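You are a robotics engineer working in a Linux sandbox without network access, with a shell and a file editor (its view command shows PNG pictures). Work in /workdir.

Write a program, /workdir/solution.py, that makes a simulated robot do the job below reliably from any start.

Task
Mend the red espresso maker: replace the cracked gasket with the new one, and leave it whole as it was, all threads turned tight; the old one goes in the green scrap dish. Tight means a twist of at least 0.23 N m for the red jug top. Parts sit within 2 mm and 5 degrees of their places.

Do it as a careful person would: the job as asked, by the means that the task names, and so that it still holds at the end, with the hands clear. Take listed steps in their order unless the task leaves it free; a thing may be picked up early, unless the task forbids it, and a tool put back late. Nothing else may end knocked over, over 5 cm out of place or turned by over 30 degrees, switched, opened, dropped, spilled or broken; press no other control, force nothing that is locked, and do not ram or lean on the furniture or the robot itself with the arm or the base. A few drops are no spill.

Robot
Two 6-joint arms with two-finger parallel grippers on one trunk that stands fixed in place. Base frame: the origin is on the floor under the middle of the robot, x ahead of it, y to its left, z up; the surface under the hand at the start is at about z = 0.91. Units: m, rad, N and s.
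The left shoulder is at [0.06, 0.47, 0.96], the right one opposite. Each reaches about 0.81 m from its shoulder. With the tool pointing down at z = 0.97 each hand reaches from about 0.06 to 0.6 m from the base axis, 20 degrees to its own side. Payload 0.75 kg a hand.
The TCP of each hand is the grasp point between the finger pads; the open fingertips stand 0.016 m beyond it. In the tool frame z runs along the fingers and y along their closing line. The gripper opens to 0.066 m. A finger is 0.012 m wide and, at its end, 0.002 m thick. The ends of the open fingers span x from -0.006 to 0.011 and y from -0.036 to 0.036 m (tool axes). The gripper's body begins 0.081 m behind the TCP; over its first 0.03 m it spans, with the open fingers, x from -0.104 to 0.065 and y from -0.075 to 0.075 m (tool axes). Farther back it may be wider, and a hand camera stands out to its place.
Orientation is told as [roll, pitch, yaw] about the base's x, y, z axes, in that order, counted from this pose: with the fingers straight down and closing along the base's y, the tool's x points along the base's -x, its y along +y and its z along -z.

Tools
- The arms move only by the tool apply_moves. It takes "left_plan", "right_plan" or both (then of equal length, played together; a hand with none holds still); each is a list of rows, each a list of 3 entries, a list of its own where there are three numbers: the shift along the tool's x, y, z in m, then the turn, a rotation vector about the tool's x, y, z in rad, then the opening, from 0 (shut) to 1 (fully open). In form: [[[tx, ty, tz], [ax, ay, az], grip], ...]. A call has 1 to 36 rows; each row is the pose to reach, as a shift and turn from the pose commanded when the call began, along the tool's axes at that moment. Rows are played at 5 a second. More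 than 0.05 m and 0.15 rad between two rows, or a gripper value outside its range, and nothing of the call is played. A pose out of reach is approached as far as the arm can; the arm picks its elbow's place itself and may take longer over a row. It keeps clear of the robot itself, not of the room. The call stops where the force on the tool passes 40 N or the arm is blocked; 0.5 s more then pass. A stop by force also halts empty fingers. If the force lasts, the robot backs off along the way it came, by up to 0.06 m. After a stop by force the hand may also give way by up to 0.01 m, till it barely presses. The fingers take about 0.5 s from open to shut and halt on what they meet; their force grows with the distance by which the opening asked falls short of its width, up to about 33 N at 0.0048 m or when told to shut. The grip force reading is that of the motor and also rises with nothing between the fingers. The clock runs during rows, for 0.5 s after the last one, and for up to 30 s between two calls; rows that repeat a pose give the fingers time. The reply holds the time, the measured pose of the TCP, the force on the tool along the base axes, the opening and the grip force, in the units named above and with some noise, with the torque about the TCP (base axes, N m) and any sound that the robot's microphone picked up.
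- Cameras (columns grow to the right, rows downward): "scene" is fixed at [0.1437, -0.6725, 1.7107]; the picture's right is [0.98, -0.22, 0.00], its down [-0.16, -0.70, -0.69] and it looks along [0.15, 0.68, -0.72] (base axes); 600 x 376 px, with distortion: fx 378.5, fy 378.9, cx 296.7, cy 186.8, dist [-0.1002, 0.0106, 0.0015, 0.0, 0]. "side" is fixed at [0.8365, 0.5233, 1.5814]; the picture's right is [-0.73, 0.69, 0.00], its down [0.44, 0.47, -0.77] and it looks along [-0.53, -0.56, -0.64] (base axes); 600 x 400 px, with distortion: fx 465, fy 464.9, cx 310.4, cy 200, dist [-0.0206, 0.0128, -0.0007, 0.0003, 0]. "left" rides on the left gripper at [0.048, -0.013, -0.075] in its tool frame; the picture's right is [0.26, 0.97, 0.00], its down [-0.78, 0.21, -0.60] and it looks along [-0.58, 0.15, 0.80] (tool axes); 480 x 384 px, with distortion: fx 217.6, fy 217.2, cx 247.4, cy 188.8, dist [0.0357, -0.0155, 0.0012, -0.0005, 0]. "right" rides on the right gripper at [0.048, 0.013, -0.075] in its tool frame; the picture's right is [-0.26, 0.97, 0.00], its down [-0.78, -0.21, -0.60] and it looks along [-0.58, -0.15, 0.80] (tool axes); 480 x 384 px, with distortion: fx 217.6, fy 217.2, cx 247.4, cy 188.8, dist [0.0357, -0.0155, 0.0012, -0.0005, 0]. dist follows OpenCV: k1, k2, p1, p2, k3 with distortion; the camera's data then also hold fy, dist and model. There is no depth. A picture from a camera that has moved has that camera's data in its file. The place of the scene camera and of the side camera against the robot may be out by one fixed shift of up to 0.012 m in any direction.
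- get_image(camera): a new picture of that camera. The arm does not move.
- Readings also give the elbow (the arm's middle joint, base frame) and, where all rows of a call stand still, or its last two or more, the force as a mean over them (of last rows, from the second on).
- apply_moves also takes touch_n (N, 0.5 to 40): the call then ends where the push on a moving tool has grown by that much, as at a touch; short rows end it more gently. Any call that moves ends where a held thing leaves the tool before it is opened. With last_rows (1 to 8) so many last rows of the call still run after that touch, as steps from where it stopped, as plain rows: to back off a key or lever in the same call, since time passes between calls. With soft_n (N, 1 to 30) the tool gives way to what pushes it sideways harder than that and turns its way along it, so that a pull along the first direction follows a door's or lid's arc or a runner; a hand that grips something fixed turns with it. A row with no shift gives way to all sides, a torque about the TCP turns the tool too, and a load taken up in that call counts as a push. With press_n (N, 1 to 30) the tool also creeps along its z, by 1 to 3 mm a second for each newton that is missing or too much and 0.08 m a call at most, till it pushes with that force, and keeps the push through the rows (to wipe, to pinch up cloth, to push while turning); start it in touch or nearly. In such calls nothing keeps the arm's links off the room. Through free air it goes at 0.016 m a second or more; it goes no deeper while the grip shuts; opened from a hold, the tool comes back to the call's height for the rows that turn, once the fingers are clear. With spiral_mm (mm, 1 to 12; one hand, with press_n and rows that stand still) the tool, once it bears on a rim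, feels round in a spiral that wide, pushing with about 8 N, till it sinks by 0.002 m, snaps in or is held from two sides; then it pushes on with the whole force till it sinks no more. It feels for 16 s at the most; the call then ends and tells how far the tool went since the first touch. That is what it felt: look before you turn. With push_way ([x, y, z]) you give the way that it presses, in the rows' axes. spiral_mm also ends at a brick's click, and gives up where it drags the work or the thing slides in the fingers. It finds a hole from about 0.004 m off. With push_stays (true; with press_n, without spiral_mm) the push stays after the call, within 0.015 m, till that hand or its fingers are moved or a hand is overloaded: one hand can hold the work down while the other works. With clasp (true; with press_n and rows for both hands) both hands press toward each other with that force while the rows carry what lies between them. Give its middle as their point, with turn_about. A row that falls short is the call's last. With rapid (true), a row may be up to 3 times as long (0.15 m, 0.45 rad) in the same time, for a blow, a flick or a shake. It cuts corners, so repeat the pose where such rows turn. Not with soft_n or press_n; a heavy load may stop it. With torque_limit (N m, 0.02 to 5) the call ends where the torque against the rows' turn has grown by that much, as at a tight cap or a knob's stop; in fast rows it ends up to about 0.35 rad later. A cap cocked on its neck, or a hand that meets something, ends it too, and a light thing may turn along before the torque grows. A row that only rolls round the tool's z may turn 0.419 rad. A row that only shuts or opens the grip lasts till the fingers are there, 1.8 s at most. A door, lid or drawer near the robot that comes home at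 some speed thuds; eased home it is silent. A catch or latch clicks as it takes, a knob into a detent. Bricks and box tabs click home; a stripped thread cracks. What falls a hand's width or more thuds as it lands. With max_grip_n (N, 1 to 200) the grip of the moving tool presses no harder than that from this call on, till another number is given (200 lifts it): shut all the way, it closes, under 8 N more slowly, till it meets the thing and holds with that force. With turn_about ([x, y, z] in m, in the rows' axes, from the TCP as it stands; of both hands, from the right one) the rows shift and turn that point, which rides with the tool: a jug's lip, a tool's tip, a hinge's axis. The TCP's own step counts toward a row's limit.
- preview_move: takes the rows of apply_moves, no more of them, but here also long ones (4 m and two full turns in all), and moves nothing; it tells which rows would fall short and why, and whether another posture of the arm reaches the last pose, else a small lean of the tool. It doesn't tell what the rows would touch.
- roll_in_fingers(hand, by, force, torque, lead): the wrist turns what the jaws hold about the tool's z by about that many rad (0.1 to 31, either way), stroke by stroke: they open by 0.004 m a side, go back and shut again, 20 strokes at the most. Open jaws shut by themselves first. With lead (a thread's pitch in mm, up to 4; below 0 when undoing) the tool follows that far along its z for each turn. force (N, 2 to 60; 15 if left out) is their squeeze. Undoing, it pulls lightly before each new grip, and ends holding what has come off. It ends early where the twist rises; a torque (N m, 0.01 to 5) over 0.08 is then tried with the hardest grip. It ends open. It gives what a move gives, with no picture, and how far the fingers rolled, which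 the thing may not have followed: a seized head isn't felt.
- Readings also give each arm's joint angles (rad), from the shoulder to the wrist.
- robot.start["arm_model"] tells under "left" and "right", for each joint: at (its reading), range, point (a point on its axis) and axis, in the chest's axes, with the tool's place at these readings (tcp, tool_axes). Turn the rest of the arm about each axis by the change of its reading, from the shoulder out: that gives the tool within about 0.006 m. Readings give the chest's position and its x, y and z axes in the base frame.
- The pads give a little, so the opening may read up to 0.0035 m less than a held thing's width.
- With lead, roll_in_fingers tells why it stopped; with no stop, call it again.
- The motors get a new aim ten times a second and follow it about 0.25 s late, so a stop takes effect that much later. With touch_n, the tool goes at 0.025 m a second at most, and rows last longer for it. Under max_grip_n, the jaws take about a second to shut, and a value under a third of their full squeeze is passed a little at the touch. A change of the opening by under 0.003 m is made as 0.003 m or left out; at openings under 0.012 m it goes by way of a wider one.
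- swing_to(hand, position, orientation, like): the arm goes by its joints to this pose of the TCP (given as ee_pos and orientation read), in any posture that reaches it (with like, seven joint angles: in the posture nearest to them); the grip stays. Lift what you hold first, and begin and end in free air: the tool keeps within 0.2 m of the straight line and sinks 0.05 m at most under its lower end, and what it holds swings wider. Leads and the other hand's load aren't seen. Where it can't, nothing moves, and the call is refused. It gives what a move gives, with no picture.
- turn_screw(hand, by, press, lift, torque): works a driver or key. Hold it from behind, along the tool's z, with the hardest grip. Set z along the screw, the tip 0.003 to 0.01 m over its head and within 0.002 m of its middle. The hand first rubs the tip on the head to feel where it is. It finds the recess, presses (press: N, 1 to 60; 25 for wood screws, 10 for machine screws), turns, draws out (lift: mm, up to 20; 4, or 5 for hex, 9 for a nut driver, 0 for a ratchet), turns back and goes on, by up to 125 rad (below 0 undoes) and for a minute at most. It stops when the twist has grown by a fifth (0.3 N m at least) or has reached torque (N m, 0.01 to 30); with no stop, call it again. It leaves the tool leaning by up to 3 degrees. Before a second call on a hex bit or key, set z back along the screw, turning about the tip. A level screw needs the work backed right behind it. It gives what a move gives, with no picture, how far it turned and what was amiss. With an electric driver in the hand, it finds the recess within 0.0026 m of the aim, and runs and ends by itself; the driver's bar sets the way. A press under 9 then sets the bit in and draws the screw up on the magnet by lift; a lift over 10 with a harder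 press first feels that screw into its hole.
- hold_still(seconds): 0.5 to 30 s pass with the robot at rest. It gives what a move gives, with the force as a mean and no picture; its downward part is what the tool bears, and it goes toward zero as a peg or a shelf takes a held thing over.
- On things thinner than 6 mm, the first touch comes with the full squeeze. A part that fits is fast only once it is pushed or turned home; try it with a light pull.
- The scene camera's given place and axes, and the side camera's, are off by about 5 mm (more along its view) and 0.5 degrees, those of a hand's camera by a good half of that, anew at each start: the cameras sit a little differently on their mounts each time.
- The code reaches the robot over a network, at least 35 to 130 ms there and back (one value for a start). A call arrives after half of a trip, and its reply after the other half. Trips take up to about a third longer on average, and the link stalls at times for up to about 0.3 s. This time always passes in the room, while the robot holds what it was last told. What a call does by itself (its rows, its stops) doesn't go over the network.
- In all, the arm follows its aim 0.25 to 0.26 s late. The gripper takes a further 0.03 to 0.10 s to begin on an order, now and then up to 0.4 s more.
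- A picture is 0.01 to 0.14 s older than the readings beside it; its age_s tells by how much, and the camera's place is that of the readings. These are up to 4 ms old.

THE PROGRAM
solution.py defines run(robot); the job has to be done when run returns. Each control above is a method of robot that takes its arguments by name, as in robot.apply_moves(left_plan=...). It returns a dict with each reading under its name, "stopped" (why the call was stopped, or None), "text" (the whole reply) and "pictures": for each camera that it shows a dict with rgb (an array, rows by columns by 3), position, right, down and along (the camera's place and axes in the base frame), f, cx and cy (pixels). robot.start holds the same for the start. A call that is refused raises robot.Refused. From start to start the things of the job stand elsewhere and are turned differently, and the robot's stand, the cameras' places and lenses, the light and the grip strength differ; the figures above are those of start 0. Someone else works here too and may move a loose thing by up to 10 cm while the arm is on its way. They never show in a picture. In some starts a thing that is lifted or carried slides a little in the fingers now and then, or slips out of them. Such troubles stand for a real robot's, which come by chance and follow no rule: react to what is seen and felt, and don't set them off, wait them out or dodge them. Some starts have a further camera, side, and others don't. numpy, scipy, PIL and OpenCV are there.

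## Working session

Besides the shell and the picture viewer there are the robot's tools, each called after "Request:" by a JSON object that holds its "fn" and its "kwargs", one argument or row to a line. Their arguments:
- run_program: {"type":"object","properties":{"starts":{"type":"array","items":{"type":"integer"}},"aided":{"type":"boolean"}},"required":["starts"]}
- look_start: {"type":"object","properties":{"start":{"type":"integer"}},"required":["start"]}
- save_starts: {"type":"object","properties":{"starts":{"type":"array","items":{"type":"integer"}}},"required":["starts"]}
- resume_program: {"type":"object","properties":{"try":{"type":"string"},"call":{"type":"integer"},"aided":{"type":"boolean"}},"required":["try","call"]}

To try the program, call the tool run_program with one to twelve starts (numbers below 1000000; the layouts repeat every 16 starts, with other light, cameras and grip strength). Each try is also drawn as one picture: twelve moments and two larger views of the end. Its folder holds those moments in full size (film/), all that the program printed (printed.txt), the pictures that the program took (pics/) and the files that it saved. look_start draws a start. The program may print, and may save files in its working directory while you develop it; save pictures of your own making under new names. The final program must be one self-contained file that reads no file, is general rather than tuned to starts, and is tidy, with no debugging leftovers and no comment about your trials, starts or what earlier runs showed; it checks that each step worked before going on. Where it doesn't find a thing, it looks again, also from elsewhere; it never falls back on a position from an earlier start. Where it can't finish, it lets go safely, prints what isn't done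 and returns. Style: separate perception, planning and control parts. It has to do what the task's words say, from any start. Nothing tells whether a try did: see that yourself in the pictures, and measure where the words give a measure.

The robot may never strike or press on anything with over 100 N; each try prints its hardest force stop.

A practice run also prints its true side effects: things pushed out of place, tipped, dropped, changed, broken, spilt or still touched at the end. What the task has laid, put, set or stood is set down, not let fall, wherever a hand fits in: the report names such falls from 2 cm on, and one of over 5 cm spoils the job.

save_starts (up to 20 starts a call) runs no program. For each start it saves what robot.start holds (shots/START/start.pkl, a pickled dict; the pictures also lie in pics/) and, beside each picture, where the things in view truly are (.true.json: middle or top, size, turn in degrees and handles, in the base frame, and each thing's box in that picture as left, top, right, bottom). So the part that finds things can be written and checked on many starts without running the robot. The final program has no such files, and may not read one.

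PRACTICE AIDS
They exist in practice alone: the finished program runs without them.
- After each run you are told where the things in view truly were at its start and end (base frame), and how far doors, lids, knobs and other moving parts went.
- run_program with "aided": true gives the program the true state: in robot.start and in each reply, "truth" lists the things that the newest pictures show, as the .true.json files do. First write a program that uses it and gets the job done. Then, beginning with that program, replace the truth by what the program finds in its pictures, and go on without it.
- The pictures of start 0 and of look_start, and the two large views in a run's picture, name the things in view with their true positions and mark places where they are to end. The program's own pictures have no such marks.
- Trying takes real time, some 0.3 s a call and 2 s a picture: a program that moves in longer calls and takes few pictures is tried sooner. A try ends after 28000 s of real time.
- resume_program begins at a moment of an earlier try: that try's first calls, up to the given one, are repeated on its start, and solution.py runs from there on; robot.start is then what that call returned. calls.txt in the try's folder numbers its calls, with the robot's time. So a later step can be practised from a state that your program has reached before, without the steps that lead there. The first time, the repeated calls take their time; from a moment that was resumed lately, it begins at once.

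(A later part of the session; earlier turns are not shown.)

```bash
cd /workdir; cat src/h_job.py
```

```text
# ----------------------------------------------------------------------------
# Control: the job
# ----------------------------------------------------------------------------

HOLD_SLACK = np.array([0.0007, 0.0007, 0.001, 0.015, 0.015, 0.02])
HOLD_WIDTHS = (0.0595, 0.0642)
CRANK_SLACK = np.array([0.0015, 0.001, 0.0015, 0.015, 0.015, 0.03])
CENTRING_SLACK = np.array([0.0015, 0.00015, 0.0006, 0.012, 0.035, 0.05])
SEAL_TORQUE, TIGHT_TORQUE, LOOSENING_TORQUE = 0.18, 0.5, 1.6
SEALING_ATTEMPTS = 6
LONGEST_STROKE = 5.2
OVERTURN = 0.6
SNUG = math.radians(42)
FIRST_CRANK = math.radians(80)


class Job:
    def __init__(self, robot):
        self.link, self.world = Link(robot), World()
        self.hands = Hands(self.link, self.world)
        self.arms, self.planner = self.hands.arms, self.hands.planner
        self.setup = None
        self.centred = False  # Whether nothing has come near the plate since it was centred.

    def steps(self):
        return [("find the things", self.survey),
                ("take the jug off", self.take_jug_off),
                ("lay the filter plate aside", self.park_plate),
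                ("put the cracked gasket in the dish", self.scrap_gasket),
                ("fit the new gasket", self.fit_gasket),
                ("put the filter plate back", self.fit_plate),
                ("screw the jug on tight", self.seal),
                ("stand the pot where it stood", self.restore)]

    # Finding the things

    def survey(self):
        world = self.world
        if not world.counter.views:
            self.map_counter()
        self.discover("jug")
        self.scale_map()
        for name in BLOCKS:
            self.discover(name)
        world.note("new gasket", lying("new gasket", world.places["box"].p, FLOORS["box"]))
        world.chart()

    def map_counter(self):
        counter = self.world.counter
        counter.add(View("scene", self.link.robot.start["pictures"]["scene"]))
        for arm in self.arms.values():
            views = []
            for pose in lookouts(arm.hand):
                arm.swing(arm.chain.posture(pose))
                views.append(arm.look())
                if views[-1].located:
                    counter.add(views[-1])
            arm.mount = fit_mount(arm.nominal_mount, views) or arm.mount
            for view in views:
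                view.mount = arm.mount
        counter.adjust()
        self._relearn()

    def discover(self, name):
        """Finds a thing in the pictures so far, or else in more pictures from other places."""
        further = [(hand, pose) for hand in HANDS for pose in lookouts(hand, FURTHER_LOOKOUTS)]
        while not self.world.discover(name):
            if not further:
                raise Trouble(f"the {name} is not to be found")
            hand, pose = further.pop(0)
            arm = self.hands.alone(hand)
            self.hands.travel(arm, arm.chain.leaned(pose))
            view = arm.look()
            if view.located:
                self.world.counter.add(view)

    def scale_map(self):
        """Takes the map's scale from the jug's known size in a close view."""
        world = self.world
        for roll in (0.0, 0.5, -0.5, 1.0):
            jug = world.jug_on(world.places["boiler"])
            arm = self.hands.alone(self.planner.nearest_hand(jug.p))
            self.hands.travel(arm, arm.chain.leaned(above(arm.chain, jug.p, 0.185, roll)))
            view = arm.look()
            seen, size, share = fit_edges(view, jug, [0.03, 0.03, 0, 0, 0, 0], jug_edges, (25, 15, 8, 4, 3), True)
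            say("size", size, share)
            if view.located and share > 0.6 and apart(seen, jug) < 0.02:
                world.counter.add(view)
                world.counter.rescale(seen.p, 1 / size)
                self._relearn()
                world.note("jug", handle_yaw(view, seen))
                return
            world.note("jug", find_jug(view, jug) or jug)
        raise Trouble("the red espresso maker can't be seen from near")

    def _relearn(self):
        for arm in self.arms.values():
            arm.forget()
            for view in self.world.counter.views:
                if view.camera == arm.hand:
                    arm.learn(view)

    # Two hands at the pot

    def arrange(self):
        """Stands the pot so that both hands can work at it."""
        world, boiler = self.world, self.world.places["boiler"]
        self.setup = setup = self.planner.setup()
        say("setup", setup.worker, setup.boiler, math.degrees(setup.way))
        if apart(boiler, setup.boiler) > 0.002 or abs(wrapped(boiler.yaw - setup.boiler.yaw)) > 0.02:
            self.hands.bring("jug", [world.jug_on(setup.boiler)], keep_turn=True)
        if apart(world.places["boiler"], setup.boiler) > 0.012:
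            raise Setback("the pot does not stand where it was put")

    @contextmanager
    def boiler_held(self):
        """The helper grips the boiler's waist from the side, and presses it on the counter."""
        world, arm, way = self.world, self.arms[self.setup.helper], self.setup.way
        self.hands.travel(arm, holder_pose(world.places["boiler"], way, WATCH_BACK), FULL_OPENING)
        reached = WATCH_BACK
        try:
            for back, ease in ((0.06, 4), (0.04, 2), (0.018, 1), (0.0, 1)):
                if not world.align(arm.look()):
                    raise Missing("jug")
                goal, reached = holder_pose(world.places["boiler"], way, back), back
                arm.move(goal, 0.003 + back / 5)
                arm.settle(goal, ease * HOLD_SLACK)
            world.touched()
            say("holder", arm.shut())
            if not HOLD_WIDTHS[0] < arm.opening < HOLD_WIDTHS[1]:
                raise Setback("the fingers did not close on the boiler's waist")
            arm.relax(rows=3, press=13)
            yield
        finally:
            arm.open()
            arm.follow([holder_pose(world.places["boiler"], way, back) for back in np.arange(reached, WATCH_BACK + 0.001, 0.008)])

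    def crank(self, sense, span, limit):
        """Turns the held pot's jug with the worker's open hand, till the torque passes a limit. Gives the torque at each step."""
        world, hands, arm = self.world, self.hands, self.arms[self.setup.worker]
        jug = world.places["jug"]
        span = min(span, HANDLE_SWEEP - sense * wrapped(jug.yaw - self.setup.way))
        span, spanner = best_spanner(arm.chain, jug, sense, span)
        hands.travel(arm, arm.chain.leaned(spanner.pose(jug, 0, SPANNER_SLACK, 0.05)), FULL_OPENING)
        angle, torques = 0.0, [0.0]
        try:
            for up in (0.022, 0.0):
                jug = hands.confirm(arm, "jug")
                goal = spanner.pose(jug, 0, SPANNER_SLACK, up)
                arm.move(goal, 0.005 + up / 4)
                arm.settle(goal, CRANK_SLACK)
            arm.move(spanner.pose(jug), twist=0.04)
            while angle < span - 0.01 and torques[-1] < limit:
                sealing = world.twist + sense * angle < 0.5
                step = min((0.05 if sense < 0 else 0.12) * (1 if sealing else 2.5), span - angle)
                if arm.follow(between(spanner.pose(jug, angle), spanner.pose(jug, angle + step), 1, 0.04)):
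                    raise Setback("the hand was stopped at the jug's handle")
                angle += step
                torques.append(arm.wrist_torque)
                say("crank", torques[-1])
        finally:
            angle = max(0.0, angle + sense * wrapped(arm.pose.yaw - spanner.pose(jug, angle).yaw))
            world.turn_jug(sense * angle)
            up = max(0.0, arm.pose.height - spanner.pose(jug).height - 0.002)
            arm.move(spanner.pose(jug, angle, SPANNER_SLACK, up), twist=0.05)
            arm.move(arm.chain.leaned(arm.pose.shifted(UP * (0.04 - up))), 0.008)
        return torques

    def twirl(self, arm, angle):
        """Turns the jug by its knob in one stroke, and keeps hold of it."""
        jug = self.world.places["jug"]
        spin = bearing(jug.p - arm.chain.shoulder) - angle / 2 - jug.yaw
        self.hands.take(arm, "jug", Pose([0, 0, 0]).spun(spin) @ grip_on("jug", arm.hand, 0))
        before = arm.pose.height
        arm.screw(angle, SEATS["jug"] * angle / THREAD, 22 if angle > 0 else 14)
        say("twirl", angle, arm.wrist_torque, arm.pose.height - before)
        self.world.turn_jug(angle)

    def read_valve(self, arm):
        for pose in valve_lookouts(arm.chain, self.world.places["boiler"]):
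            self.hands.travel(arm, pose)
            view = arm.look()
            if (self.world.twist is None or self.world.recheck("jug", view)) and self.world.read_valve(view):
                say("valve", self.world.places["boiler"], self.world.twist and math.degrees(self.world.twist))
                return
        raise Missing("boiler" if self.world.twist is None else "jug")

    def loosen(self):
        self.arrange()
        with self.boiler_held():
            torques = self.crank(1, CRANK_SPAN, LOOSENING_TORQUE)
        if torques[-1] > LOOSENING_TORQUE:
            raise Setback("the jug does not come loose")

    def take_jug_off(self):
        """Screws the jug off by its knob, while the helper watches whether the boiler stays behind; then stands it aside."""
        world, hands = self.world, self.hands
        if world.twist is None:
            return
        if world.twist < SNUG:
            self.loosen()
        if apart(world.places["boiler"], self.setup.boiler) > 0.02:
            self.arrange()
        worker, helper = self.arms[self.setup.worker], self.arms[self.setup.helper]
        hands.travel(helper, holder_pose(world.places["boiler"], self.setup.way, WATCH_BACK))
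        if THREAD + OVERTURN - world.twist > LONGEST_STROKE:
            self.twirl(worker, (THREAD + OVERTURN - world.twist) / 2)
            hands.let_go(worker, "jug")
        self.twirl(worker, max(OVERTURN, THREAD + OVERTURN - world.twist))
        worker.relax()
        standing = worker.pose
        hands.held = hands.held._replace(grip=world.places["jug"].inverse() @ standing)
        before = helper.look()
        worker.rise(0.019, 0.003)
        if not stays_behind(before, helper.look(), world.places["boiler"], worker.pose.height - standing.height):
            worker.move(standing.shifted(UP * -0.002), 0.003)
            hands.let_go(worker, "jug")
            self.read_valve(worker)
            if world.twist < FIRST_CRANK - 0.3:
                self.loosen()
            raise Setback("the jug does not come off")
        world.opened()
        hands.retire(helper)
        hands.deliver(self.planner.jug_stand(hands.held))

    # The parts

    def park_plate(self):
        world = self.world
        if world.off_seat("plate") < 0.06:
            self.hands.bring("plate", self.planner.parking("plate", self.planner.nearest_hand(world.places["boiler"].p)))

    def scrap_gasket(self):
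        world, name = self.world, "old gasket"
        if world.off_seat(name) < 0.005:
            self.hands.unseat(name)
        if not world.in_dish(name):
            self.hands.bring(name, [lying(name, world.places["dish"].p, FLOORS["dish"])], "dish")
        if not world.in_dish(name):
            raise Setback("the cracked gasket does not lie in the dish")

    def fit_gasket(self):
        world, name = self.world, "new gasket"
        if world.off_seat(name) > 0.004:
            self.hands.bring(name, [world.seat(name)], "boiler")
        if world.off_seat(name) < 0.004 and not world.seated(name):
            self.centre(name)
        if not world.seated(name):
            raise Setback("the new gasket does not lie in its seat")

    def fit_plate(self):
        world = self.world
        if world.off_seat("plate") > 0.004:
            self.hands.bring("plate", [world.seat("plate")], "boiler")
        if world.off_seat("plate") < 0.004:
            self.centre("plate")
        if not world.seated("plate"):
            raise Setback("the filter plate does not lie in its seat")
        self.centred = True

    def centre(self, name):
        """Lines a part up with the boiler's neck, by closing the fingers lightly on both, twice crosswise. The plate is
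        narrower than the neck, so each time the fingers then rise straight up and close on it alone."""
        world, hands = self.world, self.hands
        arm = hands.alone(self.planner.nearest_hand(world.places["boiler"].p))
        for roll in (math.pi / 2, 0.0):
            hands.travel(arm, above(arm.chain, world.places["boiler"].p, 0.08, roll), FULL_OPENING)
            middle = (hands.confirm(arm, name).p + world.places["boiler"].p) / 2
            goal = above(arm.chain, middle, 0.0555, roll)
            arm.settle(goal.shifted(UP * 0.016), 3 * HOLD_SLACK, FINGERTIP)
            arm.move(goal, 0.004)
            arm.settle(goal, np.array([0.0015, 0.0007, 0.0012, 0.01, 0.02, 0.1]), FINGERTIP)
            arm.shut(5)
            say("centre", arm.opening)
            if name == "plate":
                goal = arm.pose.shifted(UP * (COUNTER + SEATS[name] - arm.pose.outward(FINGERTIP)[2]))
                arm.open()
                arm.hinge(FINGERTIP, goal.height - arm.pose.height)
                if arm.settle(goal, CENTRING_SLACK, FINGERTIP, 30):
                    arm.shut(5)
                    say("centre", arm.opening, (arm.miss(goal, FINGERTIP) * 1000).round(2))
            arm.open()
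            arm.rise(0.02)
        hands.confirm(arm, name)

    def fit_jug(self):
        """Stands the jug on the boiler, turned so that it will come tight as it was."""
        world, hands = self.world, self.hands
        if world.twist is None:
            if not self.centred:
                self.fit_plate()
            self.centred = False
            self.read_valve(hands.alone(self.planner.nearest_hand(world.places["boiler"].p)))
            hands.bring("jug", [world.seat("jug").spun(THREAD)], "boiler", keep_turn=True)

    def spin_down(self):
        """Screws the jug down by its knob, till it is snug or the boiler turns along."""
        world, hands = self.world, self.hands
        arm = hands.alone(self.planner.nearest_hand(world.places["jug"].p))
        for _ in range(3):
            before = world.twist
            strokes = math.ceil((before - SNUG) / LONGEST_STROKE) if before > FIRST_CRANK else 0
            for _ in range(strokes):
                self.twirl(arm, (SNUG - before) / strokes)
                hands.let_go(arm, "jug")
            self.read_valve(arm)
            if world.twist < FIRST_CRANK or abs(before - world.twist) < 0.5:
                return

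    def tighten(self, overrun):
        """Turns the jug home, and at most so far beyond. Tells whether it has sealed: the torque has to build up over
        the last degrees and stay, and the jug has to end as it was on the boiler."""
        world = self.world
        self.spin_down()
        self.arrange()
        with self.boiler_held():
            torques = self.crank(-1, max(world.twist, 0.0) + overrun, TIGHT_TORQUE)
        self.read_valve(self.hands.alone(self.setup.worker))
        say("tight", math.degrees(world.twist), world.places["jug"].height)
        if world.twist > 0.17 and torques[-1] < TIGHT_TORQUE:
            raise Setback("the jug is not yet home")
        return min(torques[-5:]) > SEAL_TORQUE and max(torques[-2:]) > 0.3 and abs(world.twist) < 0.17

    def seal(self):
        """Closes the pot. If it does not seal, it is opened and the parts are lined up anew."""
        for attempts_left in reversed(range(SEALING_ATTEMPTS)):
            self.persist(self.fit_jug)
            if self.persist(lambda: self.tighten(0.35 if attempts_left else math.inf)):
                return
            if attempts_left:
                say("NOT SEALED")
                self.persist(self.take_jug_off)
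        print("The jug is turned as far as it goes, but it does not feel sealed.")

    def restore(self):
        world = self.world
        if apart(world.places["boiler"], world.home) > 0.02 or abs(wrapped(world.places["jug"].yaw - world.home.yaw)) > 0.25:
            self.hands.bring("jug", [world.home], keep_turn=True)

    # Going through the steps

    def persist(self, step):
        """Does a step, which takes up its work again wherever a setback has left it."""
        for attempts_left in reversed(range(6)):
            try:
                return step()
            except Setback as setback:
                say("SETBACK", setback)
                self.hands.set_down()
                if not attempts_left:
                    raise Trouble(str(setback))
                if isinstance(setback, Missing):
                    self.hands.search(setback.name)

    def withdraw(self):
        with suppress(Trouble):
            self.hands.set_down()
        for arm in sorted(self.arms.values(), key=lambda arm: -arm.pose.height):
            with suppress(Trouble):
                self.hands.retire(arm)


def run(robot):
    job = Job(robot)
    steps = job.steps()
    try:
        while steps:
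            job.persist(steps[0][1])
            del steps[0]
    except Trouble as trouble:
        print(f"Stopped, as {trouble}. Not done: {'; '.join(what for what, _ in steps)}.")
    finally:
        job.withdraw()
```

```bash
cd /workdir; cat src/g_hands.py src/c_world.py
```

```text
# ----------------------------------------------------------------------------
# Control: fetching things and laying them down
# ----------------------------------------------------------------------------

PINCH_SLACK = np.array([0.002, 0.001, 0.00022, 0.03, 0.02, 0.06])
PINCH_WIDTHS = (0.0033, 0.005)
LIFT_STRIDE = 0.004


class Hands:
    """Both arms, moving things about."""

    def __init__(self, link, world):
        self.world = world
        self.arms = {hand: Arm(link, hand, world.counter) for hand in HANDS}
        self.planner = Planner(world, {hand: arm.chain for hand, arm in self.arms.items()})
        self.held = None  # The carry that is under way.
        self.pinch_depth = 0.0006

    def other(self, arm):
        return self.arms[HANDS[arm.hand == "left"]]

    # Empty hands

    def travel(self, arm, goal, opening=None):
        """Brings the empty hand through free air to a pose."""
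        errors = arm.errors[:6]
        last = arm.chain.posture(goal.shifted(-arm.errors[6:]), FULL_REACH)
        if last is None:
            raise Setback(f"the {arm.hand} arm does not reach")
        for q in plan_route(arm.chain, arm.read_q() + errors, last, arm.opening, self.world.solids(), self.other(arm).balls):
            arm.swing(q - errors)
        if opening is not None and abs(arm.opening - opening) > 0.003:
            arm.open(opening)

    def retire(self, arm):
        rest = lookouts(arm.hand)[-1]
        if norm(arm.pose.p - rest.p) > 0.03:
            self.travel(arm, rest)

    def alone(self, hand):
        """The arm of a hand, with the other one out of its way."""
        self.retire(self.other(self.arms[hand]))
        return self.arms[hand]

    def search(self, name):
        """Looks from many places for a thing that is not where it was thought to be."""
        for hand, pose in self.planner.vantages(name):
            with suppress(Setback):
                arm = self.alone(hand)
                self.travel(arm, pose, FULL_OPENING)
                if self.world.recheck(name, arm.look()):
                    return
        raise Trouble(f"the {name} is not to be found")

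    def inspect(self, arm, name):
        """Looks at a thing, and gives its pose."""
        if not self.world.recheck(name, arm.look()):
            raise Missing(name)
        return as_it_lies(self.world.places[name])

    def confirm(self, arm, name):
        """Gives a thing's pose from a new look; a setback if it is not about as it was thought to be."""
        before = self.world.places[name]
        place = self.inspect(arm, name)
        step = before.step_to(place)
        if norm(step[:3]) > 0.015 or norm(step[3:5]) > 0.12 or abs(step[5]) > 0.35:
            raise Setback(f"the {name} has moved")
        return place

    # Gripping

    def approach(self, arm, name, grip):
        """Brings the open fingers to just over a thing, looking at it on the way in. Gives the tool's pose for the grip."""
        style = STYLES[name]
        self.travel(arm, (as_it_lies(self.world.places[name]) @ grip).shifted(UP * style.hover), style.opening)
        near = (self.confirm(arm, name) @ grip).shifted(UP * style.near)
        arm.move(near)
        arm.settle(near, 3 * style.slack)
        return self.confirm(arm, name) @ grip

    def take(self, arm, name, grip):
        style = STYLES[name]
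        arm.settle(self.approach(arm, name, grip), style.slack)
        self.world.touched()
        if not style.widths[0] < arm.shut(style.force) < style.widths[1]:
            self.let_go(arm, name)
            raise Setback(f"the fingers did not close rightly on the {name}")
        self.held = Carry(arm.hand, name, as_it_lies(self.world.places[name]).inverse() @ arm.pose, None)

    def let_go(self, arm, name):
        arm.open(STYLES[name].opening)
        self.held = None
        arm.move(arm.chain.leaned(arm.pose.shifted(UP * STYLES[name].hover), FULL_REACH - 0.004), 0.01)

    def unseat(self, name):
        """Frees a gasket from the funnel's lip, which leaves the fingers about a millimetre of its wall. They feel
        their way down to that, and lay the gasket askew on the lip, where it can be gripped well."""
        world, style = self.world, STYLES[name]
        hand, grip = self.planner.grip(name)
        arm = self.alone(hand)
        self.approach(arm, name, grip)
        for _ in range(8):
            if world.off_seat(name) > 0.005:
                return
            ring = upright(*world.places[name].p[:2], SEATS[name], world.places[name].yaw)
            goal = (ring @ grip).shifted(UP * (style.depth - self.pinch_depth))
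            arm.settle(goal, PINCH_SLACK, tries=30)
            h0 = arm.pose.outward(FINGERTIP)[2] - COUNTER
            width = arm.shut(style.force)
            say("pinch", self.pinch_depth, h0, arm.pose.outward(FINGERTIP)[2] - COUNTER, width, arm.reading("grasp_force"))
            self.pinch_depth += 0.0003 if width < 0.0046 else -0.0003
            if PINCH_WIDTHS[0] < width < PINCH_WIDTHS[1]:
                shift = world.seat(name).p - ring.p + 0.009 * unit((ring.p - goal.outward(FINGERTIP)) * [1, 1, 0])
                lifted = goal.shifted(UP * 0.0045)
                arm.follow(between(arm.pose, lifted, 0.0015, 0.1) + between(lifted, lifted.shifted(shift), 0.002, 0.1))
            arm.open(style.opening)
            arm.rise(0.008)
            self.inspect(arm, name)
        raise Setback(f"the {name} does not come off its seat")

    # Carrying

    def _load_pose(self, arm):
        return arm.pose @ self.held.grip.inverse()

    def _guard(self, arm, stopped):
        """Checks that a move has left the thing in the fingers."""
        name = self.held.name
        if arm.opening < STYLES[name].widths[0] - 0.002:
            self.world.dropped(name, self._load_pose(arm))
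            self.let_go(arm, name)
            raise Missing(name)
        if stopped:
            raise Setback(f"the arm was stopped with the {name}")

    def _regard(self, arm):
        """Looks how the thing sits in the fingers."""
        view = arm.look()
        self._guard(arm, None)
        seen = self.world.sight_held(self.held.name, view, self._load_pose(arm), arm.pose.outward(FINGERTIP))
        if seen is not None:
            self.held = self.held._replace(grip=seen.inverse() @ arm.pose)
        return view

    def _tool_for(self, arm, pose):
        """The tool's pose that puts the thing at a pose; if that is out of reach, the thing stays tilted as it is."""
        goal, load = pose @ self.held.grip, self._load_pose(arm)
        if arm.chain.posture(goal, FULL_REACH) is None:
            return arm.pose.shifted(pose.p - load.p + UP * 0.03 * math.sin(load.tilt))
        return goal

    def _carry(self, arm, target):
        """Carries the thing to just above a target. Where it has to rise, it does so gently and straight up."""
        poses = [self._load_pose(arm)]
        path = self.planner.path(self.held._replace(target=target), levelled(poses[0]))
        if path is None:
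            raise Setback(f"there is no way to carry the {self.held.name}")
        for pose in path:
            if pose.height > poses[-1].height + 0.002:
                poses += between(poses[-1], poses[-1].shifted(UP * (pose.height - poses[-1].height)), LIFT_STRIDE, 1)
            poses += between(poses[-1], pose, 0.02, 0.16)
        self._guard(arm, arm.follow([pose @ self.held.grip for pose in poses[1:]]))

    def _aim(self, arm, target, support):
        """The target, moved along with what the thing is to lie on."""
        if support is None or self.held.name == "jug":
            self._regard(arm)
            return target
        over, before = arm.pose, self.world.places[support]
        if self.held.name == "plate":
            self._guard(arm, arm.move(arm.chain.leaned(over.shifted(-0.035 * unit(over.R[:, 0] * [1, 1, 0])))))
        if not self.world.recheck(support, self._regard(arm)):
            raise Missing(support)
        shift = self.world.places[support].p - before.p
        if norm(shift) > 0.02:
            raise Setback(f"the {support} has moved")
        if self.held.name == "plate":
            self._guard(arm, arm.move(over))
        return target.shifted(shift)

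    def _lay(self, arm, target, exactly):
        """Lowers the thing to a target, and lets go."""
        name = self.held.name
        (self._stand if name == "jug" else self._lay_flat)(arm, target, exactly)
        self._guard(arm, None)
        self.let_go(arm, name)

    def _lay_flat(self, arm, target, exactly):
        style = STYLES[self.held.name]
        near = target.shifted(UP * (style.seat_near if exactly else 0.008))
        self._guard(arm, arm.move(self._tool_for(arm, near)))
        arm.settle(self._tool_for(arm, near), 3 * style.slack)
        if exactly:
            self._regard(arm)
        drop = style.drop if exactly else 0.002
        arm.settle(self._tool_for(arm, target.shifted(UP * drop)), SEAT_SLACK if exactly else 2 * style.slack)

    def _line_up(self, arm, pose, slack):
        """Brings the jug to where the shoulder alone can lower it through a pose. Gives its collar's place in the hand."""
        collar = self.held.grip.inward(UP * COLLAR_HEIGHT)
        hover = arm.pose_at(arm.chain.hinged(arm.q_for(self._tool_for(arm, pose))[0], collar, 0.01))
        if norm(arm.miss(hover, collar)[:3]) > 0.003:
            self._guard(arm, arm.move(hover))
        arm.settle(hover, slack, collar, 30)
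        return collar

    def _stand(self, arm, target, exactly):
        """Lowers the jug till it stands; a setback if it does so too early, or not at all. Its collar has less than a
        millimetre of play round the parts on the boiler, and must not push them aside."""
        level = target.shifted(UP * (STYLES["jug"].seat_near if exactly else 0.0))
        collar = self._line_up(arm, level, 5 * COLLAR_SLACK)
        if exactly:
            self._regard(arm)
            collar = self._line_up(arm, level, COLLAR_SLACK)
        self._guard(arm, arm.hinge(collar, target.height - 0.004 - self._load_pose(arm).height))
        self._regard(arm)
        height = self._load_pose(arm).height - target.height
        say("jug height", height)
        if not -0.0025 < height < 0.0035:
            raise Setback("the jug does not come to stand")

    def deliver(self, target, support=None):
        """Carries the thing that is in the hand to a target, and lays it down there. If that fails, it goes back."""
        arm, name, world = self.arms[self.held.hand], self.held.name, self.world
        origin = levelled(world.places[name])
        if "boiler" in world.load(name):
            target = target.shifted(UP * (origin.height - target.height))
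        try:
            self._carry(arm, target)
            target = self._aim(arm, target, support)
            self._lay(arm, target, support == "boiler")
        except Setback:
            if self.held:
                self._carry(arm, origin)
                self._lay(arm, origin, False)
                world.put(name, origin)
            raise
        world.put(name, target)
        arm.open()
        self.inspect(arm, name)

    def bring(self, name, targets, support=None, keep_turn=False):
        """Brings a thing to one of the targets, the best first, by way of the other hand if need be."""
        for _ in range(3):
            carry, last_leg = self.planner.leg(name, targets, keep_turn)
            say("carry", name, carry.hand, last_leg, carry.target)
            self.take(self.alone(carry.hand), name, carry.grip)
            self.deliver(carry.target, support if last_leg else None)
            if last_leg:
                return self.arms[carry.hand]
        raise Setback(f"the {name} does not get to its place")

    def set_down(self):
        """Lowers whatever is still in a hand till it rests on something, and lets go."""
        if self.held:
            arm, name = self.arms[self.held.hand], self.held.name
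            load = self._load_pose(arm)
            for height in np.arange(load.height, lying(self.world.load(name)[-1], load.p).height - 0.005, -0.004):
                arm.move(levelled(load).shifted(UP * (height - load.height)) @ self.held.grip)
                if self._load_pose(arm).height > height + 0.005:
                    break
            self.world.put(name, self._load_pose(arm))
            self.let_go(arm, name)




# ----------------------------------------------------------------------------
# Perception: what is known of the whole scene
# ----------------------------------------------------------------------------

# Upright cylinders that cover each thing, in its own frame: x, bottom, top, radius.
RING_SOLIDS = [[0.0, -RING_THICKNESS, 0.0, RING_OUTER]]
SOLIDS = {"boiler": [[0.0, 0.0, 0.067, 0.039]],
          "jug": [[0.0, 0.049, 0.140, 0.038], [0.0, 0.140, 0.157, 0.009], [-0.040, 0.120, 0.131, 0.006],
                  [0.049, 0.114, 0.128, 0.008], [0.063, 0.077, 0.125, 0.007]],
          "plate": [[0.0, -0.0031, 0.0021, 0.028]],
          "old gasket": RING_SOLIDS,
          "new gasket": RING_SOLIDS,
          "dish": [[0.0, 0.0, 0.018, 0.070]],
          "box": [[x, 0.0, 0.024, 0.028] for x in (-0.025, 0.0, 0.025)]}
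WORKTOP = np.array([[0.0, 0.0, 0.0, COUNTER, 10.0]])

# Heights of the floors that things are laid on, and of each part's frame in its seat on the boiler.
FLOORS = {"dish": 0.004, "box": 0.020}
SEATS = {"old gasket": 0.0625, "new gasket": 0.0625, "plate": 0.0644, "jug": 0.006}
FLAT_PARTS = ("old gasket", "new gasket", "plate")
SHADES = {"old gasket": brownness, "new gasket": whiteness}
THREAD = 3 * math.pi


def placed(shape, pose):
    """A thing's cylinders in the base frame: x, y, bottom, top, radius."""
    shape = np.array(shape)
    feet = pose.outward(np.c_[shape[:, 0], np.zeros(len(shape)), shape[:, 1]])
    return np.c_[feet, feet[:, 2] + shape[:, 2] - shape[:, 1], shape[:, 3]]


def lying(name, place, floor=0.0):
    return upright(place[0], place[1], floor - SOLIDS[name][0][1])


def as_it_lies(pose):
    return pose if pose.tilt > ASKEW else levelled(pose)


def lies_as_seated(name, pose):
    return abs(pose.height - SEATS[name]) < 0.0015 and pose.tilt < 0.02


class World:
    """Where the things are, as far as the pictures have told."""

    def __init__(self):
        self.counter = CounterMap()
        self.places = {}
        self.twist = 0.0  # How far the jug is unscrewed from tight; None while it is off.
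        self.shut_in = ["old gasket", "plate"]
        self.home = None  # Where the boiler stood when the pot was first touched.
        self.room_map = None
        self.front = None  # The x of the counter's front edge.

    # What follows from the places

    def solids(self, *without):
        return np.vstack([np.zeros((0, 5))] + [placed(SOLIDS[name], pose) for name, pose in self.places.items()
                                                if name not in without])

    def load(self, name):
        """The things that come along when this one is lifted."""
        return ["jug", "boiler"] if name == "jug" and self.twist is not None else [name]

    def seat(self, name):
        return self.places["boiler"].shifted(UP * SEATS[name])

    def off_seat(self, name):
        """How far a part that lies on the open boiler is from its middle; infinite if it lies elsewhere."""
        place = self.places.get(name)
        on_top = place is not None and abs(place.height - SEATS[name]) < 0.01
        return apart(place, self.places["boiler"]) if on_top else math.inf

    def seated(self, name):
        return self.off_seat(name) < 0.0016 and lies_as_seated(name, self.places[name])

    def in_dish(self, name):
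        place = self.places[name]
        return apart(place, self.places["dish"]) < 0.03 and place.height < 0.012 and place.tilt < 0.1

    def jug_on(self, boiler):
        """The jug's pose as it is now screwed on, for a pose of the boiler."""
        return boiler.shifted(UP * SEATS["jug"] * np.clip(self.twist / THREAD, 0, 1)).spun(self.twist)

    def chart(self):
        """Works out the room on the counter, with the things of the job thought away."""
        bare = self.counter.bare()
        extent = cv2.fillConvexPoly(np.zeros_like(bare), cv2.convexHull(cv2.findNonZero(cv2.erode(bare, disc(8)))), 1)
        for x, y, _, _, radius in self.solids("jug"):
            column, row = (np.array([x, y]) - MAP_ORIGIN) / MAP_STEP
            cv2.circle(bare, (round(column), round(row)), round((radius + 0.022) / MAP_STEP), 1, -1)
        bare = cv2.morphologyEx(bare, cv2.MORPH_CLOSE, disc(12)) & cv2.dilate(extent, disc(5))
        self.front = MAP_ORIGIN[0] + MAP_STEP * np.median(bare.argmax(1)[bare.any(1)])
        self.room_map = cv2.distanceTransform(np.pad(bare[1:-1, 1:-1], 1), cv2.DIST_L2, 5) * MAP_STEP

    def room(self, points):
        """How far points are from the counter's edge and from everything that is no part of the job."""
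        cells = (np.atleast_2d(points)[:, :2] - MAP_ORIGIN) / MAP_STEP
        return map_coordinates(self.room_map, cells.T[::-1], order=0)

    # Changes

    def note(self, name, pose):
        if name == "jug" and self.twist is not None:
            self.places["boiler"] = upright(pose.p[0], pose.p[1], 0, pose.yaw - self.twist)
        elif name == "boiler" or name == "plate" and lies_as_seated(name, pose):
            shift = (pose.p - self.places["boiler"].p) * [1, 1, 0]
            stack = ["boiler"] + [part for part in FLAT_PARTS if self.off_seat(part) < 0.015]
            self.places.update({part: self.places[part].shifted(shift) for part in stack})
        self.places[name] = pose

    def touched(self):
        self.home = self.home or self.places["boiler"]

    def turn_jug(self, angle):
        """Notes that the jug has been turned on its thread."""
        self.twist += angle
        self.places["jug"] = self.jug_on(self.places["boiler"])

    def opened(self):
        """Notes that the jug has come off, and lays bare the parts that were shut in."""
        self.twist = None
        self.places.update({name: self.seat(name) for name in self.shut_in})

    def put(self, name, pose):
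        """Notes that a thing has been let go. A jug that stands on the boiler is at the start of its thread."""
        boiler = self.places["boiler"]
        if self.load(name) == ["jug"] and apart(pose, boiler) < 0.015:
            self.shut_in = [part for part in FLAT_PARTS if self.off_seat(part) < 0.015]
            for part in self.shut_in:
                del self.places[part]
            self.twist = THREAD + wrapped(pose.yaw - boiler.yaw - THREAD)
            self.places["jug"] = self.jug_on(boiler)
        else:
            self.note(name, pose)

    def dropped(self, name, pose):
        self.put(name, lying(self.load(name)[-1], pose.p).spun(pose.yaw))

    # Looking

    def discover(self, name):
        """Looks for a large thing in all the views of the map; tells whether it was seen."""
        views = self.counter.views
        sightings = [find_block(views, name)] if name in BLOCKS else (find_jug(view, None) for view in views[::-1])
        pose = next(filter(None, sightings), None)
        if pose is not None:
            self.note(name, pose)
        return pose is not None

    def sight_held(self, name, view, guess, fingertips):
        """The pose of a thing in the fingers, which may have slid from the guess; None if it isn't seen."""
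        if name == "plate":
            return self.sight(name, view, guess, 0.008)
        if name in SHADES:
            ring, share = fit_ring(view, SHADES[name], guess, [0.0003, 0.0003, 0.0005, 0.1, 0.1, 0.1], (9, 5, 2.5, 2), fingertips)
            return ring if share > RING_FIT else None
        jug, _, share = fit_edges(view, guess, [0.003, 0.003, 0.003, 0, 0, 0], jug_edges, (15, 8, 4, 3))
        return jug if share > 0.6 else None

    def sight(self, name, view, guess, reach):
        """A thing's pose in a view, within reach of the guess; None if it isn't seen there."""
        if name == "jug":
            return find_jug(view, guess)
        if name == "boiler":
            return find_funnel(view, guess, reach)
        if name in BLOCKS:
            pose = find_block([view], name)
            return guess if pose and apart(pose, guess) < 0.01 else pose
        pose = find_plate(view, guess, reach) if name == "plate" else find_ring(view, SHADES[name], guess, reach)
        return pose and pose.spun(guess.yaw - pose.yaw)

    def recheck(self, name, view):
        """Looks for a thing at its last known place, then wherever it may have come to lie; tells whether it was seen."""
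        last = self.places[name]
        guesses = [(last, 0.015)]
        if name == "boiler":
            if self.off_seat("plate") < 0.015:
                return self.recheck("plate", view)
            guesses.append((last, 0.12))
        elif name in FLAT_PARTS:
            guesses += [(lying(name, last.p, floor), 0.13) for floor in (0.0, FLOORS["box"], LIP_HEIGHT)]
        for guess, reach in guesses:
            pose = self.sight(name, view, guess, reach)
            if pose is not None and self.room(pose.p)[0] > 0:
                boiler = name in SHADES and pose.height > 0.05 and find_funnel(view, upright(*pose.p[:2]), 0.03)
                if boiler:
                    self.note("boiler", boiler.spun(self.places["boiler"].yaw))
                self.note(name, pose)
                return True
        return False

    def align(self, view):
        """Corrects the pot's place across the line of sight of a view from the side; tells whether it was there."""
        jug = self.places["jug"]
        seen, _, share = fit_edges(view, jug, [0.003, 0.003, 0.003, 0, 0, 0], jug_edges, (12, 8, 4, 3))
        across = unit(np.cross(UP, jug.p - view.pose.p))
        if share > 0.4:
            self.note("jug", jug.shifted(across * (across @ (seen.p - jug.p))))
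        return share > 0.4

    def read_valve(self, view):
        """Takes the boiler's turn from its valve, and the least twist that agrees with it; tells whether it did."""
        boiler = valve_yaw(view, self.places["boiler"])
        if boiler is not None:
            self.places["boiler"] = boiler
            if self.twist is not None:
                self.twist = math.pi / 2 + wrapped(self.places["jug"].yaw - boiler.yaw - math.pi / 2)
        return boiler is not None
```

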